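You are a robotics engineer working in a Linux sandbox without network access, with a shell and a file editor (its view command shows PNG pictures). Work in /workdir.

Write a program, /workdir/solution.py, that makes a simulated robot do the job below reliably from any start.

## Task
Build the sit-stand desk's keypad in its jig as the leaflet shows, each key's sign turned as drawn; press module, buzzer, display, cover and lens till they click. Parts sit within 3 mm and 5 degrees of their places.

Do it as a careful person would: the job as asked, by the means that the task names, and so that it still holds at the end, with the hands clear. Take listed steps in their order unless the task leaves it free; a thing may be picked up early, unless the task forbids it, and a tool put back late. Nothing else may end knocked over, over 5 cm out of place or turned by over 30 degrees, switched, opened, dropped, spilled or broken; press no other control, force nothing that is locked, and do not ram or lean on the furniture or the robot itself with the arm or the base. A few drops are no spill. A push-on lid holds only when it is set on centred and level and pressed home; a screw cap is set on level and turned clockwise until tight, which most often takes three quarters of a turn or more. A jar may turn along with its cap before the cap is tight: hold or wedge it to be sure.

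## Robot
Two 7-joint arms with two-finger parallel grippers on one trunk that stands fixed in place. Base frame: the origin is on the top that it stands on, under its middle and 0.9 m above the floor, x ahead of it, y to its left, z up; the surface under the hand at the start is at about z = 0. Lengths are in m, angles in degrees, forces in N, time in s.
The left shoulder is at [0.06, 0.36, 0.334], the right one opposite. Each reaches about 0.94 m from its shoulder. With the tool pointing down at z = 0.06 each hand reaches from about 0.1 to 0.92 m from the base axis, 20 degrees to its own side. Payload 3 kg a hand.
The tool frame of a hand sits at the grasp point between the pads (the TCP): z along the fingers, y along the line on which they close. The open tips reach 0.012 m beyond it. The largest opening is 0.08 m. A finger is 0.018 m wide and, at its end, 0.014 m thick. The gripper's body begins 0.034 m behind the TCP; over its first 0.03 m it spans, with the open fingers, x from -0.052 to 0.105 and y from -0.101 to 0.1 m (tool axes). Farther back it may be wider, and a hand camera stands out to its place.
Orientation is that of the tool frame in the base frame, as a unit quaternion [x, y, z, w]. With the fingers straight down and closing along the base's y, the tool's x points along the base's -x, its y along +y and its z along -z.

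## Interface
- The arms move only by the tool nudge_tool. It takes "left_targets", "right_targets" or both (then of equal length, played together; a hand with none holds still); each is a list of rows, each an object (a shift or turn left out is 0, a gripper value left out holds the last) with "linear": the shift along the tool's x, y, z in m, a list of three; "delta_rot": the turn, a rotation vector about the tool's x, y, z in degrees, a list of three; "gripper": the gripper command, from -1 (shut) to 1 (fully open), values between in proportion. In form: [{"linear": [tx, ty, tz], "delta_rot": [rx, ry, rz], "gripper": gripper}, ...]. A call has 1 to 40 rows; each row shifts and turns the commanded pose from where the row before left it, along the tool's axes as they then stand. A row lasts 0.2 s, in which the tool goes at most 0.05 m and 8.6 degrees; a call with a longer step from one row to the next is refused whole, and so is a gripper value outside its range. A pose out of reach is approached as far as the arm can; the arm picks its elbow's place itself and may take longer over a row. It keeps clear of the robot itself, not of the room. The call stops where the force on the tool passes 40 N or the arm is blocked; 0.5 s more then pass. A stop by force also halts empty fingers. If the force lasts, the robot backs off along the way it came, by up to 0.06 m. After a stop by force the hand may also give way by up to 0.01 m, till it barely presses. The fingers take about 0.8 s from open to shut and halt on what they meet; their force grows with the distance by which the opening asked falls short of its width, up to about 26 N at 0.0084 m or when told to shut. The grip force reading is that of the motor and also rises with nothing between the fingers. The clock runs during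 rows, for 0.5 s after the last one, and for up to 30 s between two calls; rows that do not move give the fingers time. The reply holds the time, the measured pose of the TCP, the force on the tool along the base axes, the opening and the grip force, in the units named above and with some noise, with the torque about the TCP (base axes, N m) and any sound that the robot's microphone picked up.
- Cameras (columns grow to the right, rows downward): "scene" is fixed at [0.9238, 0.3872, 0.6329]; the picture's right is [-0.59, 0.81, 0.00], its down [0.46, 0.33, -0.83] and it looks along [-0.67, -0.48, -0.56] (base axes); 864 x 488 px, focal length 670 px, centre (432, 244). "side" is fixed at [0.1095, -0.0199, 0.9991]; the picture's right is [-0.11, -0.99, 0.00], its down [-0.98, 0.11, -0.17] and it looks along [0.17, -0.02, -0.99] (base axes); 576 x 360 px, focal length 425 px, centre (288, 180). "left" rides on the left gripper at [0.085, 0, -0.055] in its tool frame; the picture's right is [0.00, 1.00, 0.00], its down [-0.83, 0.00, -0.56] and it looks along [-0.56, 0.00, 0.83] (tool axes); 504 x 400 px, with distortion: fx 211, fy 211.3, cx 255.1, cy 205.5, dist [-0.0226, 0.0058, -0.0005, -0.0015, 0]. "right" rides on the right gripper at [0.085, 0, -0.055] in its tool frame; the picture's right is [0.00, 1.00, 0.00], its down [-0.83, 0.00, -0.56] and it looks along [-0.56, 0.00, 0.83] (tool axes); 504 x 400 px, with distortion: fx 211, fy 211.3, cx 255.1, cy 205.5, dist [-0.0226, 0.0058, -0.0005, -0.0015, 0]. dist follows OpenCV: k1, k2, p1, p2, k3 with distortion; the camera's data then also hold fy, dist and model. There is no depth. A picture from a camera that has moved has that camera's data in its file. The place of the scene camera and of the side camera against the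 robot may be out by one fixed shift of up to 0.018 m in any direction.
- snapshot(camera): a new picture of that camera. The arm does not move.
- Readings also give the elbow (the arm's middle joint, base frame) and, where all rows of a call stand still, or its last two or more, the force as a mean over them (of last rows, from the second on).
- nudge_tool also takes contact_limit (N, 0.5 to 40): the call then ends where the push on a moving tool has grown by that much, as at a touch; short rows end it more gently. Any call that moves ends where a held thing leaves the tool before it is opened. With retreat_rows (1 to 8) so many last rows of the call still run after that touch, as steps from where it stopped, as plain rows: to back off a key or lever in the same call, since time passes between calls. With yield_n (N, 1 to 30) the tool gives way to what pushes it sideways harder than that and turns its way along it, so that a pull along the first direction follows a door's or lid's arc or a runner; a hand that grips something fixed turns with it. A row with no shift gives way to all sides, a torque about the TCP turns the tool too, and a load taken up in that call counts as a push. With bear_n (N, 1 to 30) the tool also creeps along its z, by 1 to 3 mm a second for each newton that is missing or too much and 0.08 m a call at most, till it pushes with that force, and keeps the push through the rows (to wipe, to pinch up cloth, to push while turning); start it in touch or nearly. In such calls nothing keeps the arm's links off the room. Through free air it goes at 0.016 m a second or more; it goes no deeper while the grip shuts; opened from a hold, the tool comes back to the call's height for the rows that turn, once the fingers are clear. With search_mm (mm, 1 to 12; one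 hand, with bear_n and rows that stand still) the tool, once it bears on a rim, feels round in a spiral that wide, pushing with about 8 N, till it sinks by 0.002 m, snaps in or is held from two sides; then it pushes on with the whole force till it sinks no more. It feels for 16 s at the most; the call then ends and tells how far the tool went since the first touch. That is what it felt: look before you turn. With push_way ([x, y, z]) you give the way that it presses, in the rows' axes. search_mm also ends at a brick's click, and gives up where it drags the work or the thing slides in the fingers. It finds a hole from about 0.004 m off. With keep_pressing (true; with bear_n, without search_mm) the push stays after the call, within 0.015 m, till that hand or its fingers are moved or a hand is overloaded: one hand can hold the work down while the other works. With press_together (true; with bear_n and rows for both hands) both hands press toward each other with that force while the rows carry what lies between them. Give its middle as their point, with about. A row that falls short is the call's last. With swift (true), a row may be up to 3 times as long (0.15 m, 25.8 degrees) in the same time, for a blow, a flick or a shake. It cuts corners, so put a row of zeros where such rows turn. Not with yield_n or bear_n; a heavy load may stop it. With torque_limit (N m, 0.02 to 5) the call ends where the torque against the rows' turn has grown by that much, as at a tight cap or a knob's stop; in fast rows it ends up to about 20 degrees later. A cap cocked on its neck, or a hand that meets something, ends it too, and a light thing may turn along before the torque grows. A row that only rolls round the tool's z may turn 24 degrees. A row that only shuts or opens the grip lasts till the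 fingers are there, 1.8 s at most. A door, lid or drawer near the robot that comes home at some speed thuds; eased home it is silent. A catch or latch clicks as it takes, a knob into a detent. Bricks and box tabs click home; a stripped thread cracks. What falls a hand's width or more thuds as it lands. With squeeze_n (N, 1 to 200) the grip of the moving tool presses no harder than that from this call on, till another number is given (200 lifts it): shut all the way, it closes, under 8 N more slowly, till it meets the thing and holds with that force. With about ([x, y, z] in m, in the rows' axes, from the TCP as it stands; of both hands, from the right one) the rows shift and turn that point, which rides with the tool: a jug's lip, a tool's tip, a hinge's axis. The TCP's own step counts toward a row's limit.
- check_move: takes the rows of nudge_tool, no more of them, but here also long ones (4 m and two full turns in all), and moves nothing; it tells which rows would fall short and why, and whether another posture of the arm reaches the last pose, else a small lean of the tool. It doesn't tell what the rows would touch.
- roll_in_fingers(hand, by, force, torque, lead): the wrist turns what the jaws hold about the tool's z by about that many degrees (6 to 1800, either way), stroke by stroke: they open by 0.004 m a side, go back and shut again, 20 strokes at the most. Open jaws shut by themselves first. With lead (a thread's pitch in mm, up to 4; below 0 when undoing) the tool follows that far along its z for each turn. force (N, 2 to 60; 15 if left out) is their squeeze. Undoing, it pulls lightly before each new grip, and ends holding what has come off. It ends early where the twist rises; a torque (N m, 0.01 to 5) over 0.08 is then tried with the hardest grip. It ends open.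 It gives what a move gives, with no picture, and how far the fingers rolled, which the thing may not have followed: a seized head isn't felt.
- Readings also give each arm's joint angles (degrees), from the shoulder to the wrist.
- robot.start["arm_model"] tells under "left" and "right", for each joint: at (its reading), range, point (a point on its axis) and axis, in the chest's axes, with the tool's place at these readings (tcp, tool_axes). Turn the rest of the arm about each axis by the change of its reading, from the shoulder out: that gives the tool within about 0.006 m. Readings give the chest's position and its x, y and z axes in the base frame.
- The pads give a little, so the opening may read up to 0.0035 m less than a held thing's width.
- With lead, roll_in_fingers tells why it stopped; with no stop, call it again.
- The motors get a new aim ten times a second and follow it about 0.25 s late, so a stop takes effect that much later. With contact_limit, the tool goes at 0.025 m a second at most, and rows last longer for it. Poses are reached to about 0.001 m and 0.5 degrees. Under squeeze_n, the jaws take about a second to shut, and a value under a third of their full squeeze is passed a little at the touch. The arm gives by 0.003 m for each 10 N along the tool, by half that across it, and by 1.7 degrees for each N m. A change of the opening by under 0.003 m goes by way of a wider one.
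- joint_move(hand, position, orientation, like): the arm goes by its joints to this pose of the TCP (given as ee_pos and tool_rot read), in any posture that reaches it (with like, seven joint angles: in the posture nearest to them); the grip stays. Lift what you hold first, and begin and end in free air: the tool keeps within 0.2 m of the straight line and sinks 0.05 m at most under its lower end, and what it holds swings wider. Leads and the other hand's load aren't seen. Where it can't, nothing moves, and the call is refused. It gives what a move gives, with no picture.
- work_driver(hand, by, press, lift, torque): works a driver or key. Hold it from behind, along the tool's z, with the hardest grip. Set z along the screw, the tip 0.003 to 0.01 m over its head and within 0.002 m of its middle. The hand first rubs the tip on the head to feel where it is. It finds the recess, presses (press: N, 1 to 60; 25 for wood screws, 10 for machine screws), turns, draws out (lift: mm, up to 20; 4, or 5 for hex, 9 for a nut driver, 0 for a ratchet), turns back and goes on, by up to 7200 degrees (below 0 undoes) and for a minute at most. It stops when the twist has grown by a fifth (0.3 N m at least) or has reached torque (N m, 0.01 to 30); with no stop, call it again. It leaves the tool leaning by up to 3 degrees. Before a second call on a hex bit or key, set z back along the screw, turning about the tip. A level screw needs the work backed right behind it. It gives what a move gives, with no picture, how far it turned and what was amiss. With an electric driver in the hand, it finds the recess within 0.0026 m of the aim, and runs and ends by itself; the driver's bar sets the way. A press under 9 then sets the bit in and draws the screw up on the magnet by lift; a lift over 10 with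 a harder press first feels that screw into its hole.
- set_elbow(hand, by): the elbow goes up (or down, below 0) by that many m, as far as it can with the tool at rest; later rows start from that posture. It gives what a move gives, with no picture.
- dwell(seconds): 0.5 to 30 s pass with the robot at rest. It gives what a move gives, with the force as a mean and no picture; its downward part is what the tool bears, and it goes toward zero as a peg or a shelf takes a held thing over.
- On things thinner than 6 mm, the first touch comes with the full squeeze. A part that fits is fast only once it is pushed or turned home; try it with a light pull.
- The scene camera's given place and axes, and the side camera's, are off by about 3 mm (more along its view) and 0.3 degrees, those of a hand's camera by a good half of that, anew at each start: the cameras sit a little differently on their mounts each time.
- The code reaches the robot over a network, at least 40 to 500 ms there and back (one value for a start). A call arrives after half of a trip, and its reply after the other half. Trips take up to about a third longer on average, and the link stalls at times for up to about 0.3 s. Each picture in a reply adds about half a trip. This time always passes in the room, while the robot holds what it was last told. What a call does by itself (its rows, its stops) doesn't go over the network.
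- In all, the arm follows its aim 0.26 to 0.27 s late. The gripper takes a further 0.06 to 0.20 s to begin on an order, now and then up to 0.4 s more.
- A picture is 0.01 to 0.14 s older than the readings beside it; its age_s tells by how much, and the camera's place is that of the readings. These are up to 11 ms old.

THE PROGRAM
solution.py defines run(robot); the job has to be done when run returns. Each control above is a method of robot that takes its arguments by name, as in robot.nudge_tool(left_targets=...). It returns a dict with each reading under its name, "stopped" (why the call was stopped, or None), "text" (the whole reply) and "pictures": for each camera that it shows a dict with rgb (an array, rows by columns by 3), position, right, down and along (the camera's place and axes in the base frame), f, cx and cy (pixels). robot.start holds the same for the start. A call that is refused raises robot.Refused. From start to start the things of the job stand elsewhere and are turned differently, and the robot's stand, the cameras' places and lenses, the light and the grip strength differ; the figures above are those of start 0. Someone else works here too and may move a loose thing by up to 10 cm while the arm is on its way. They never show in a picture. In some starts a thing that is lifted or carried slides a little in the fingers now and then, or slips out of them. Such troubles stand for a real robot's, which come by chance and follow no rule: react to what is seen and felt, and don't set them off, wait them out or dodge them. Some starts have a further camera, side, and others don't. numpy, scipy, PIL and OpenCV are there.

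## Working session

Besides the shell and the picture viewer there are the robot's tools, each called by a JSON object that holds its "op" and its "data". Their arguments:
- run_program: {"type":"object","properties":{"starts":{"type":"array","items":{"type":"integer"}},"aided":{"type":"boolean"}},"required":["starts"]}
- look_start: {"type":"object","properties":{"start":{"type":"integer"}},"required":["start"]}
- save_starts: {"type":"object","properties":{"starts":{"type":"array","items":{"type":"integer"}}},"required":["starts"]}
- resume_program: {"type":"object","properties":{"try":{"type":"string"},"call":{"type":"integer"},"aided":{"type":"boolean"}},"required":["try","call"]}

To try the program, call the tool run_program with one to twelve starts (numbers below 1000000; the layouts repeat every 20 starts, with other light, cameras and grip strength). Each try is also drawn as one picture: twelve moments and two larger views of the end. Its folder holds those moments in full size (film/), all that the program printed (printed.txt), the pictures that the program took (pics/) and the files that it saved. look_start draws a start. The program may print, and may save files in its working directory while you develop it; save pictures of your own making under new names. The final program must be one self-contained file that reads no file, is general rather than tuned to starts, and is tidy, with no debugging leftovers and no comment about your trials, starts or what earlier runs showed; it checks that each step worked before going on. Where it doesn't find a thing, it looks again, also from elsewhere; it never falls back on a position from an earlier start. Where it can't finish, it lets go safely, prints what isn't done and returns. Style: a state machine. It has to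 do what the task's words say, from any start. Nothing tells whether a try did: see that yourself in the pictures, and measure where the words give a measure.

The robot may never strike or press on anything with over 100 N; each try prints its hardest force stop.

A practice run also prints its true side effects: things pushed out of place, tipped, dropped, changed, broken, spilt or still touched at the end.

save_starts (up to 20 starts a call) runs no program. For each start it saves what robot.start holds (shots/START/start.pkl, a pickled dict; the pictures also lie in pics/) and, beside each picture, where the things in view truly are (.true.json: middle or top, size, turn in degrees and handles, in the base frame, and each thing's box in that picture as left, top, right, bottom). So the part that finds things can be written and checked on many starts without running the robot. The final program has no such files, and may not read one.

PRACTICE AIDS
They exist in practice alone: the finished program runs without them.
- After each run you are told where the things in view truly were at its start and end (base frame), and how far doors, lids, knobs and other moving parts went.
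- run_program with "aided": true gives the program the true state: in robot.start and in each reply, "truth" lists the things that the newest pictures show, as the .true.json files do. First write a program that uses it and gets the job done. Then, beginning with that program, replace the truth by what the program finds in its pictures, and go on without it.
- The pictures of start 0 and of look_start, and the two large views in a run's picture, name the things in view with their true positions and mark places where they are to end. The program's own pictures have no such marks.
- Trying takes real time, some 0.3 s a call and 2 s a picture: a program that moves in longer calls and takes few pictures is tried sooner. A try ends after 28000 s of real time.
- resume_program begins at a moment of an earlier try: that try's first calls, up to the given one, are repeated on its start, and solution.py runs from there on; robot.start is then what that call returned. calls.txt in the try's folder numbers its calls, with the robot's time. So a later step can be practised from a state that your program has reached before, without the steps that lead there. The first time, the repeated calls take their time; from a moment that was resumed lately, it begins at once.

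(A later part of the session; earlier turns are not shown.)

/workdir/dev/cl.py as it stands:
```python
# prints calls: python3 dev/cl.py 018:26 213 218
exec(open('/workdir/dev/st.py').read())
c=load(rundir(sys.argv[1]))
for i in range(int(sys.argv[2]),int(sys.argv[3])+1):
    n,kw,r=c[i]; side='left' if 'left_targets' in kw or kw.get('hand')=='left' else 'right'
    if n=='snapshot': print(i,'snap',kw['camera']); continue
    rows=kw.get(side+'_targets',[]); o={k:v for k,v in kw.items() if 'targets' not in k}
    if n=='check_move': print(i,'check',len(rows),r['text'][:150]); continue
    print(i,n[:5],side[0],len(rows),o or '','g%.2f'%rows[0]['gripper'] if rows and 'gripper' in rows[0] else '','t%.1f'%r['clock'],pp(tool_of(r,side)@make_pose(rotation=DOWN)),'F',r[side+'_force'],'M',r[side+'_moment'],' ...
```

```bash
cd /workdir && cp -r src src_023 && python3 dev/summ.py 023 | cut -c1-1000; grep -n "force on\|force passed\|40 N" runs/023_start31/log.txt runs/023_start24/log.txt | cut -c1-250
```

```text
== 023_start22 real s 1360 cpu s 46 calls 852
  survey 113, board/r 56, module/r 63 c30 [L50 INSPE2 LAY_D1], buzzer/r 33, display/r 40 w1, dome/r 32, dome/r 508 w22 c12 [L205 INSPE11 CARRY18 INSER12 RECOV1 LAY_D9 L226:stopped in row 2 (left hand): the arm was blocke; L277:it does not go in; L281:it has slid in the fingers; L307:it does not go in; L311:it has slid in the fingers]
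== 023_start24 real s 1677 cpu s 55 calls 926
  survey 181, board/r 69, module/r 57, buzzer/l 305 [L70 INSPE6 LAY_D4 SEARC4 unw], display/l 94 [L167 INSPE2 LAY_D1], dome/l 52, dome/r 70 w1, dome/r 48, dome/l 121 [L284 INSPE3 LAY_D1 SEARC1], frame/l 54, arrow/l 54 w1, arrow/l 70 w2, sit/l 49, stand/l 49, cover/l 79, lens/r 87 w1 [L494 PRESS1], survey 0 [L528  L530:The keypad is built.]
== 023_start25 real s 1328 cpu s 81 calls 812
  survey 118, board/r 57, module/l 108 [L44 INSPE2 LAY_D1], buzzer/l 34, display/l 38, dome/l 38 w1, dome/l 33, dome/r 42 c8, dome/l 80 [L215 INSPE2 LAY_D1 SEARC1], frame/l 40 [L255 INSPE2], arrow/l 36 w1, arrow/l 41 w1, sit/l 74 w2 [L346 INSPE2 LAY_D1], stand/l 37 w1, cover/l 40, lens/l 54 w1 [L447 PRESS1], survey 0 [L481  L483:The keypad is built.]
== 023_start30 real s 1883 cpu s 135 calls 1017
  survey 144, board/r 65, module/r 83 [L49 INSPE2 SEARC1], buzzer/r 270 c77 [L86 INSPE3 RECOV1 SEARC2 LAY_D1 L98:the fingers did not close on it; L102:there is no way to take it; unw; unw], display/r 75 [L229 INSPE2 LAY_D1], dome/r 39, dome/r 40, dome/l 51, dome/l 41, frame/l 47, arrow/r 93 c28 [L395 INSPE2 LAY_D1], arrow/l 63 w1, sit/l 80 w1 [L486 INSPE2 LAY_D1], stand/l 88 w1 [L526 PRESS1 unw], cover/r 64, lens/r 71 w1 [L598 PRESS1], survey 0 [L636  L638:The keypad is built.]
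== 023_start31 real s 1278 cpu s 46 calls 848
  survey 132, board/r 57, module/r 121 [L43 INSPE2 SEARC2], buzzer/r 45 [L80  unw], display/r 73 [L107 INSPE2 LAY_D1], dome/r 35, dome/r 38 w1, dome/r 34, dome/r 45 w1, frame/r 39, arrow/l 55 w1, arrow/r 84 w1 [L303 INSPE2 LAY_D1], sit/r 40 w1, stand/l 51 w1, cover/l 46, lens/l 44 w1, survey 0 [L461  L463:The keypad is built.]
== 023_start33 real s 1736 cpu s 108 calls 1231
  survey 108, board/r 57, module/r 90 [L42 INSPE2 LAY_D1], buzzer/r 32, display/r 82 [L109 INSPE2 LAY_D1], dome/r 90 [L148 INSPE2 LAY_D1], dome/r 83 [L188 INSPE2 LAY_D1], dome/r 109 [L226 INSPE3 LAY_D2 SEARC2], dome/r 105 [L284 INSPE3 LAY_D2 SEARC2], frame/r 40, arrow/r 31, arrow/r 39 w1, sit/r 55 w2, stand/l 251 w1 [L449 INSPE3 SEARC4], cover/r 88 w1 [L496 INSPE2 CARRY2 RECOV1 SEARC1 L521:stopped in row 9 (right hand): the held thing le], lens/r 50 c16 [L552 PRESS1], survey 0 [L600  L602:The keypad is built.]
== 023_start34 real s 1327 cpu s 45 calls 838
  survey 134, board/r 58, module/r 42, buzzer/r 36, display/l 86 [L95 INSPE2 LAY_D1], dome/r 45, dome/r 35, dome/r 33, dome/l 94 w1 [L215 INSPE2 LAY_D1 SEARC1], frame/l 38, arrow/l 50 w2, arrow/l 71 w1 [L321 INSPE2 RECOV1 L331:the fingers met something on the way down], sit/r 75 [L361 INSPE2 LAY_D1], stand/l 49, cover/l 71 w2 [L429  unw], lens/l 62 w1 [L469 PRESS1], survey 0 [L504  L506:The keypad is built.]
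== 023_start36 real s 378 cpu s 42 calls 239
  survey 102, board/r 54, module/r 32, buzzer/r 72 [L68 SEARC4 L71:there is no way to take it; unw; L78:there is no way to take it; unw; L90:there is no way to take it]
== 023_start37 real s 1890 cpu s 121 calls 1251
  survey 116, board/r 53, module/r 37, buzzer/r 32, display/r 63 [L92 INSPE2 CARRY2 LAY_D1 L108:it has slid in the fingers], dome/l 44 w1, dome/l 59 [L160 INSPE2 LAY_D1], dome/r 129 [L198 INSPE5 LAY_D2 SEARC2], dome/l 369 c8 [L262 INSPE13 LAY_D3 SEARC7 RECOV2 L326:the fingers did not close on it; L355:the fingers did not close on it], frame/l 32, arrow/l 33, arrow/l 67 w1 [L463 INSPE2 LAY_D1], sit/l 63 w1 [L503 INSPE2 LAY_D1], stand/l 129 w36 [L542 INSPE2 CARRY3 INSER3 LAY_D1 L571:it does not go in; L585:it does not go in], cover/l 38, lens/l 45 [L651 PRESS1], survey 0 [L683  L685:The keypad is built.]
== 023_start38 real s 1329 cpu s 45 calls 808
  survey 126, board/r 64 w1, module/r 67 [L47 INSPE2 LAY_D1], buzzer/r 34, display/r 39 c8, dome/r 34, dome/r 32, dome/l 42, dome/l 80 [L227 INSPE3 LAY_D1 SEARC1], frame/l 42 w1, arrow/l 40 w1, arrow/l 66 w12, sit/l 41 w1, stand/l 38 w1, cover/l 63 w1, lens/r 58 [L452 PRESS1], survey 0 [L486  unw; L490:The keypad is built.]
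runs/023_start31/log.txt:121:   [350 nudge] stopped in row 8 (right hand): the force on the tool passed its limit at 40 N (the readings are from after the stop); the commanded pose is now the measured one
runs/023_start24/log.txt:84:   [221 nudge] stopped in row 9 (right hand): the force on the tool passed its limit at 40 N (the readings are from after the stop); the commanded pose is now the measured one
```

```bash
cd /workdir && awk '/ key dome$/ {f=1} f' runs/023_start22/log.txt | grep -v "check\]\|settle\|feel True\|closed" | cut -c1-170 | head -70
```

```text
CHOOSE_GRASP #335 t=305.4 cpu=35 right key dome
   plan right key dome direct cost 0.1 open 30 grasp 149.21 58.26 24.07 0.00 0.00 -180.00
INSPECT #337 t=305.4 cpu=35 right key dome
   measure key dome 149.31 58.09 9.13 0.00 0.00 0.00 0.72 moved 0.2 2
CHOOSE_GRASP #345 t=310.7 cpu=35 right key dome
   plan right key dome direct cost -1.4 open 30 grasp 149.31 58.09 24.13 0.00 0.00 -180.00
PICK #346 t=310.7 cpu=35 right key dome
CARRY #354 t=322.0 cpu=35 right key dome
   inhand [-0.1, 0.3, -0.4] [0.0, -0.7, 0.0] 0.72 75
   inhand [0.5, 0.3, -0.9] [0.0, -1.4, 0.0] 0.70 75
   guide circuit board -0.86 0.69 -0.95 0.00 0.03 -0.25
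INSERT #357 t=327.0 cpu=35 right key dome
   feel False   -0.18 -0.02 0.23 0.16 0.16 -0.05 [0.0, -0.6, 1.0]
CHECK #364 t=334.5 cpu=35 right key dome
   guide circuit board -1.15 0.63 -1.02 0.00 0.04 -0.08
   placed key dome -0.73 0.02 -0.02 -0.17 0.51 -0.00 0.70 2
NEXT_STEP #373 t=337.6 cpu=36 right key dome
CHOOSE_GRASP #373 t=337.6 cpu=36 right key dome
   plan left key dome direct cost 1.8 open 30 grasp 333.27 448.61 15.69 -0.00 0.00 -0.00
INSPECT #377 t=345.6 cpu=36 left key dome
   measure key dome 333.19 448.74 0.79 -0.00 -0.00 0.00 0.78 moved 0.2 2
CHOOSE_GRASP #385 t=352.4 cpu=36 left key dome
   plan left key dome direct cost -0.1 open 30 grasp 333.19 448.74 15.79 -0.00 -0.00 0.00
PICK #386 t=352.4 cpu=36 left key dome
CARRY #394 t=362.5 cpu=36 left key dome
   inhand [-0.3, 0.2, -1.7] [0.0, -4.9, 0.0] 0.75 77
   inhand [0.4, 0.1, -2.2] [-0.0, 0.6, 0.0] 0.74 70
   guide circuit board -1.50 0.85 -1.02 0.00 0.03 -0.15
INSERT #397 t=367.4 cpu=36 left key dome
   feel False   -0.58 0.55 0.09 0.24 -0.18 0.12 [0.0, -0.4, 0.6]
   [404 nudge] stopped in row 2 (left hand): the arm was blocked (arm near the robot's body); the commanded pose is now the measured one
PRINT key dome: stopped in row 2 (left hand): the arm was blocked (arm near the robot's body); the commanded pose is now the measured one
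RECOVER #404 t=374.7 cpu=36 left key dome
CHOOSE_GRASP #405 t=375.5 cpu=36 left key dome
   plan right key dome shift cost 2.5 open 30 grasp 224.64 348.68 22.89 7.07 7.07 135.00
INSPECT #426 t=382.4 cpu=38 right key dome
   measure key dome 224.23 348.91 9.27 0.00 0.00 0.00 0.78 moved 0.1 2
CHOOSE_GRASP #434 t=397.5 cpu=38 right key dome
   plan right key dome shift cost -0.1 open 30 grasp 224.59 348.55 22.94 7.07 7.07 135.00
PICK #435 t=397.5 cpu=40 right key dome
LAY_DOWN #443 t=409.3 cpu=40 right key dome
   feel False   324.20 20.40 22.40 10.31 0.07 89.84 [0.3, 0.7, 0.9]
CHOOSE_GRASP #449 t=416.7 cpu=40 right key dome
   plan right key dome direct cost -1.0 open 30 grasp 324.21 21.16 24.57 0.08 0.10 89.85
INSPECT #451 t=416.7 cpu=40 right key dome
   measure key dome 324.29 21.53 9.00 0.00 -0.00 -45.16 0.86 moved 0.7 2
CHOOSE_GRASP #459 t=422.4 cpu=41 right key dome
   plan right key dome direct cost -1.5 open 30 grasp 324.29 21.53 24.00 0.00 -0.00 89.84
PICK #460 t=422.4 cpu=41 right key dome
CARRY #468 t=432.7 cpu=41 right key dome
   inhand [-0.1, 0.2, -0.1] [0.0, -0.7, 0.0] 0.70 75
   inhand [-0.2, 0.2, -0.1] [0.0, 1.0, -0.0] 0.70 73
   guide circuit board -0.72 0.52 -1.03 0.00 0.03 -0.11
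INSERT #471 t=434.6 cpu=41 right key dome
   feel False   -1.15 0.40 8.90 0.00 0.08 -0.08 [0.3, -0.8, 4.1]
   bear None 3  0.57 0.23 8.70 0.08 0.00 -0.24 [-0.3, -1.2, 0.9]
   feel False   0.57 0.13 8.70 0.08 0.00 -0.24 [-0.7, -0.4, 1.1]
   bear None 3  -0.75 0.90 9.20 0.00 0.08 -0.24 [0.1, 0.2, 0.3]
   feel False   -0.75 0.90 9.20 0.00 0.08 -0.24 [-1.1, -0.4, 1.0]
PRINT key dome: it does not go in
CARRY #483 t=452.6 cpu=41 right key dome
   inhand [-0.2, 0.2, -0.9] [0.0, -1.4, 0.0] 0.35 75
   inhand [0.5, 0.3, -2.7] [0.0, -9.2, 0.0] 0.78 77
PRINT key dome: it has slid in the fingers
LAY_DOWN #485 t=453.4 cpu=41 right key dome
   feel False   322.70 22.00 21.90 -5.02 -8.51 149.86 [0.1, 0.1, 0.6]
CHOOSE_GRASP #491 t=461.5 cpu=41 right key dome
   plan right key dome direct cost -1.0 open 30 grasp 324.35 20.70 24.52 -0.29 -0.37 149.70
INSPECT #493 t=461.5 cpu=41 right key dome
   measure key dome 325.87 20.07 9.17 0.00 0.00 14.70 0.81 moved 1.6 2
```

```bash
cd /workdir && python3 dev/cl.py 023:22 394 405 | cut -c1-260; echo; sed -n 112,124p runs/023_start31/log.txt | cut -c1-220;  python3 dev/cl.py 023:31 345 353 | cut -c1-260; echo; sed -n 76,88p runs/023_start24/log.txt | cut -c1-220;  python3 dev/cl.py 023:24 215 224 | cut -c1-260
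```

```text
394 nudge l 3 {'contact_limit': 8}  t362.5 332.80 448.30 27.70 -0.11 -0.11 0.00 F [-0.5, 0.2, -0.1] M [0.03, -0.01, 0.03] o14.2 40.2 [-17, 13, -10, 170, -35, -4, 8]  
395 check 21 every row is in reach
396 nudge l 21   t367.4 197.90 89.90 54.40 -0.41 -0.24 -90.32 F [0.4, 0.5, 0.8] M [0.0, 0.03, -0.05] o14.2 41.0 [10, 10, 39, 167, -54, 8, 11]  
397 snap left
398 nudge l 2   t368.5 200.50 89.40 37.60 0.00 0.16 -90.16 F [0.3, 0.4, 0.3] M [0.02, 0.01, -0.01] o14.1 40.7 [16, 15, 29, 164, -66, 8, 21]  
399 nudge l 1   t369.3 201.70 88.80 36.80 -0.08 0.24 -90.16 F [-0.4, 0.4, -0.4] M [0.0, 0.0, 0.02] o14.2 41.4 [17, 15, 29, 163, -67, 8, 21]  
400 nudge l 1   t370.1 201.80 88.90 36.80 -0.41 -0.24 -90.16 F [-0.2, 0.1, -0.3] M [0.0, 0.0, 0.0] o14.2 41.1 [18, 15, 28, 163, -69, 8, 23]  
401 nudge l 1   t370.9 200.60 89.40 36.60 -0.41 -0.24 -90.16 F [0.2, 0.1, 0.1] M [-0.04, 0.01, -0.01] o14.2 41.3 [18, 15, 28, 163, -69, 7, 24]  
402 nudge l 4 {'contact_limit': 3}  t372.3 201.50 90.20 32.20 -0.41 -0.24 -90.16 F [0.0, -0.4, 0.6] M [0.04, -0.03, -0.02] o14.2 40.4 [19, 16, 26, 162, -73, 7, 26] stopped in row 4 (left hand): the force on the too 
403 nudge l 3  g-0.45 t373.7 201.50 90.20 32.20 -0.41 -0.24 -90.65 F [-0.8, 0.8, 0.5] M [0.03, 0.0, 0.01] o21.9 0.0 [19, 17, 26, 162, -73, 7, 26]  
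404 nudge l 2   t374.7 201.00 88.90 49.20 -0.41 -0.24 -90.65 F [0.0, -0.7, 1.0] M [0.0, -0.01, 0.0] o21.9 0.0 [14, 11, 33, 166, -57, 7, 13] stopped in row 2 (left hand): the arm was blocked  
405 nudge l 1   t375.5 201.00 89.50 58.30 -0.41 -0.24 -90.65 F [-0.3, 0.6, -0.2] M [-0.02, -0.03, 0.01] o21.9 0.1 [8, 8, 41, 168, -47, 7, 5]  

CHOOSE_GRASP #337 t=364.2 cpu=35 right display
   plan right display shift cost -0.1 open 38 grasp 220.05 328.73 14.41 3.16 9.49 161.60
PICK #338 t=364.2 cpu=35 right display
   feel True  {'limit': 4, 'step': 0.004} 221.20 329.30 23.70 3.10 9.39 162.10 [-0.2, 0.6, 1.4]
   settle [-0.2, 0.3, 0.2] 0.2
   feel True  {'limit': 4} 220.60 329.00 14.40 3.26 9.36 161.62 [-0.2, 0.6, -0.1]
   closed 23.4
   feel True  {'limit': 8, 'step': 0.004} 220.20 329.10 24.70 3.26 9.36 161.62 [-0.4, -0.4, -0.2]
LAY_DOWN #346 t=376.6 cpu=35 right display
   [350 nudge] stopped in row 8 (right hand): the force on the tool passed its limit at 40 N (the readings are from after the stop); the commanded pose is now the measured one
   feel False   356.90 -158.90 22.00 8.56 5.00 120.18 [-0.9, 0.6, 0.2]
CHOOSE_GRASP #352 t=385.8 cpu=35 right display
   plan right display direct cost 0.8 open 60 grasp 356.50 -158.21 24.72 -0.00 0.01 30.18
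345 nudge r 2 {'squeeze_n': 200} g-1.00 t375.3 220.70 328.90 13.60 3.26 9.36 161.62 F [-0.3, -0.6, 0.0] M [0.0, 0.01, 0.02] o23.4 38.7 [39, 69, 48, 83, -46, 50, -66]  
346 nudge r 3 {'contact_limit': 8}  t376.6 220.20 329.10 24.70 3.26 9.36 161.62 F [-0.4, -0.4, -0.2] M [0.03, -0.03, 0.03] o23.4 38.9 [38, 68, 48, 84, -46, 51, -66]  
347 check 16 every row is in reach
348 check 15 every row is in reach
349 nudge r 15   t380.8 356.50 -159.70 35.10 8.51 4.90 120.18 F [-0.5, 0.4, -0.2] M [0.01, -0.01, 0.01] o23.4 38.4 [-28, 26, 43, 157, -53, 10, -56]  
350 nudge r 12 {'contact_limit': 3}  t383.0 356.90 -158.90 22.00 8.56 5.00 120.18 F [-0.9, 0.6, 0.2] M [-0.01, -0.01, 0.02] o23.4 38.7 [-23, 28, 38, 155, -56, 9, -53] stopped in row 8 (right hand): the force on the to 
351 nudge r 3  g-0.15 t384.7 356.70 -158.80 21.80 8.56 5.00 120.18 F [0.6, 0.8, -0.8] M [0.01, -0.02, 0.02] o33.9 0.0 [-23, 28, 38, 155, -56, 9, -53]  
352 nudge r 2   t385.8 359.70 -163.90 56.30 8.56 5.00 120.18 F [0.3, 0.2, -0.3] M [-0.01, 0.01, 0.0] o33.9 0.0 [-39, 24, 55, 159, -45, 14, -62]  
353 check 13 every row is in reach

   plan right buzzer shift cost 19.3 open 18 grasp 490.93 129.26 15.83 -22.00 -38.11 150.00
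PICK #209 t=318.3 cpu=32 right buzzer
   feel True  {'limit': 4, 'step': 0.004} 486.80 131.10 22.20 -21.73 -38.10 150.40 [0.8, -0.1, -0.7]
   settle [-0.2, -0.0, 0.0] 0.1
   feel True  {'limit': 4} 491.60 129.20 15.80 -22.17 -38.07 149.86 [-0.2, -0.4, 0.6]
   closed 10.6
   feel True  {'limit': 8, 'step': 0.004} 491.40 129.50 27.40 -22.12 -37.94 149.89 [0.4, -1.0, -1.1]
LAY_DOWN #217 t=333.8 cpu=32 right buzzer
   [221 nudge] stopped in row 9 (right hand): the force on the tool passed its limit at 40 N (the readings are from after the stop); the commanded pose is now the measured one
   feel False   288.00 -117.40 23.10 -13.13 -22.73 -29.39 [0.1, -1.3, 0.0]
SEARCH #223 t=349.1 cpu=32 right buzzer
   found sit key 331.76 -143.74 9.05 -0.00 0.00 -177.37 0.60
   found buzzer 297.73 -123.83 14.64 -44.29 -78.35 60.52 0.66
215 nudge r 1 {'squeeze_n': 6} g-1.00 t330.7 491.40 129.50 16.00 -22.17 -38.07 149.86 F [-0.6, 1.0, 0.5] M [0.02, 0.0, -0.01] o11.2 7.3 [48, 50, 10, 96, -69, 57, -43]  
216 nudge r 2 {'squeeze_n': 200} g-1.00 t332.1 491.40 129.40 16.00 -22.17 -38.07 149.86 F [-0.1, 0.3, -0.7] M [-0.01, -0.01, -0.02] o10.6 22.1 [48, 50, 10, 96, -69, 57, -43]  
217 nudge r 3 {'contact_limit': 8}  t333.8 491.40 129.50 27.40 -22.12 -37.94 149.89 F [0.4, -1.0, -1.1] M [0.01, 0.01, -0.02] o10.6 22.0 [48, 48, 11, 97, -68, 58, -44]  
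218 check 30 every row is in reach
219 check 33 every row is in reach
220 nudge r 33   t343.1 289.00 -115.60 37.30 -13.13 -22.73 -29.39 F [-0.5, -0.6, 0.0] M [-0.05, 0.01, -0.03] o10.5 22.3 [122, 30, -60, 165, -20, 2, 115]  
221 nudge r 13 {'contact_limit': 3}  t345.8 288.00 -117.40 23.10 -13.13 -22.73 -29.39 F [0.1, -1.3, 0.0] M [0.02, -0.01, -0.01] o10.5 21.6 [120, 33, -53, 165, -6, -1, 106] stopped in row 9 (right hand): the force on the to 
222 nudge r 3  g-0.47 t347.6 288.00 -117.50 23.10 -13.13 -22.73 -29.39 F [0.2, 0.5, -0.6] M [0.04, -0.03, -0.01] o21.5 0.0 [120, 33, -53, 165, -6, -1, 106]  
223 nudge r 2   t349.1 273.90 -110.40 55.20 -13.12 -22.60 -29.50 F [-0.1, 0.6, 0.5] M [-0.02, -0.04, 0.0] o21.5 0.0 [136, 29, -64, 167, 4, 6, 99]  
224 nudge r 3  g1.00 t351.4 273.40 -110.20 54.90 -13.13 -22.73 -29.39 F [0.0, -0.4, 0.8] M [0.02, 0.0, 0.0] o79.7 0.1 [136, 29, -64, 167, 4, 6, 99]  
```

```bash
cd /workdir && sed -n 66,110p runs/023_start36/log.txt | cut -c1-200; python3 dev/q2.py 023:36,200,buzzer
```

```text
   guide circuit board 0.78 -1.06 -0.83 0.00 0.00 0.13
   placed radio module 0.38 -0.25 0.90 0.57 -0.26 -0.58 0.81 2
NEXT_STEP #174 t=188.2 cpu=30 right radio module
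CHOOSE_GRASP #174 t=188.2 cpu=30 right buzzer
RECONSIDER #174 t=188.2 cpu=30 right buzzer
PRINT buzzer: there is no way to take it
   [178 set_e] right hand out of reach, approached as far as the arm can: row 1
   unwound right 186.50 113.20 98.30 -25.07 -0.03 89.75 [46.0, 28.0, 32.0, 120.0, -22.0, 63.0, 3.0] -> 380.30 -150.40 299.70 0.23 -0.00 -0.11 [12.0, -29.0, 20.0, 151.0, 12.0, 57.0, 24.0]
SEARCH #179 t=196.4 cpu=30 right buzzer
   found buzzer 164.16 279.28 9.08 0.00 0.00 0.00 0.69
CHOOSE_GRASP #188 t=204.0 cpu=32 right buzzer
RECONSIDER #188 t=204.0 cpu=33 right buzzer
PRINT buzzer: there is no way to take it
   [192 set_e] right hand out of reach, approached as far as the arm can: row 1
   unwound right 201.80 227.80 88.80 -0.28 33.94 -0.24 [37.0, 44.0, 36.0, 105.0, 9.0, 52.0, 61.0] -> 380.00 -150.70 299.70 0.00 0.11 0.00 [15.0, -28.0, 17.0, 151.0, 10.0, 57.0, 25.0]
SEARCH #193 t=214.3 cpu=33 right buzzer
   found buzzer 164.49 279.38 9.06 -0.00 0.00 0.00 0.74
   found arrow key 217.23 73.97 27.37 1.23 70.01 -89.21 0.55
CHOOSE_GRASP #201 t=220.0 cpu=35 right buzzer
   plan right arrow key shift cost 1.5 open 40 grasp 226.37 73.60 37.72 1.74 29.99 0.06
INSPECT #202 t=220.0 cpu=35 right buzzer
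   measure arrow key 231.79 77.74 31.81 0.71 -108.21 -1.24 0.19 moved 15.7 2
CHOOSE_GRASP #210 t=228.2 cpu=37 right buzzer
RECONSIDER #210 t=228.2 cpu=37 right buzzer
PRINT buzzer: there is no way to take it
   [214 set_e] right hand out of reach, approached as far as the arm can: row 1
   unwound right 244.10 73.30 68.20 1.65 30.02 0.36 [23.0, 28.0, 36.0, 133.0, 15.0, 40.0, 44.0] -> 379.60 -150.30 300.10 0.11 0.23 0.00 [15.0, -28.0, 17.0, 151.0, 10.0, 57.0, 25.0]
SEARCH #215 t=237.3 cpu=37 right buzzer
   found buzzer 164.05 279.32 9.10 0.00 0.00 0.00 0.74
CHOOSE_GRASP #224 t=244.6 cpu=40 right buzzer
RECONSIDER #224 t=244.6 cpu=40 right buzzer
PRINT buzzer: there is no way to take it
   [228 set_e] right hand out of reach, approached as far as the arm can: row 1
   unwound right 203.80 230.00 91.30 0.01 34.08 0.36 [38.0, 43.0, 34.0, 104.0, 11.0, 53.0, 60.0] -> 379.70 -149.40 300.10 0.11 -0.11 -0.11 [15.0, -28.0, 18.0, 151.0, 10.0, 57.0, 26.0]
SEARCH #229 t=254.8 cpu=40 right buzzer
   found buzzer 164.19 279.30 9.08 0.00 0.00 0.00 0.77
CHOOSE_GRASP #237 t=260.5 cpu=42 right buzzer
LEAVE #237 t=260.5 cpu=42 right buzzer
PRINT Not done: buzzer, display, key dome, key dome, key dome, key dome, key frame, arrow key, arrow key, sit key, stand key, cover, lens
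real s 378 cpu s 42 calls 239Traceback (most recent call last):
  File "/workdir/dev/q2.py", line 10, in <module>
    a,n,name,*idx=arg.split(','); b,arms=bench_at(rundir(a),int(n)); pl=Planner(b,arms)
                                         ~~~~~~~~^^^^^^^^^^^^^^^^^^
  File "<string>", line 16, in bench_at
TypeError: Block.__init__() got an unexpected keyword argument 'bounds'. Did you mean 'round'?
```

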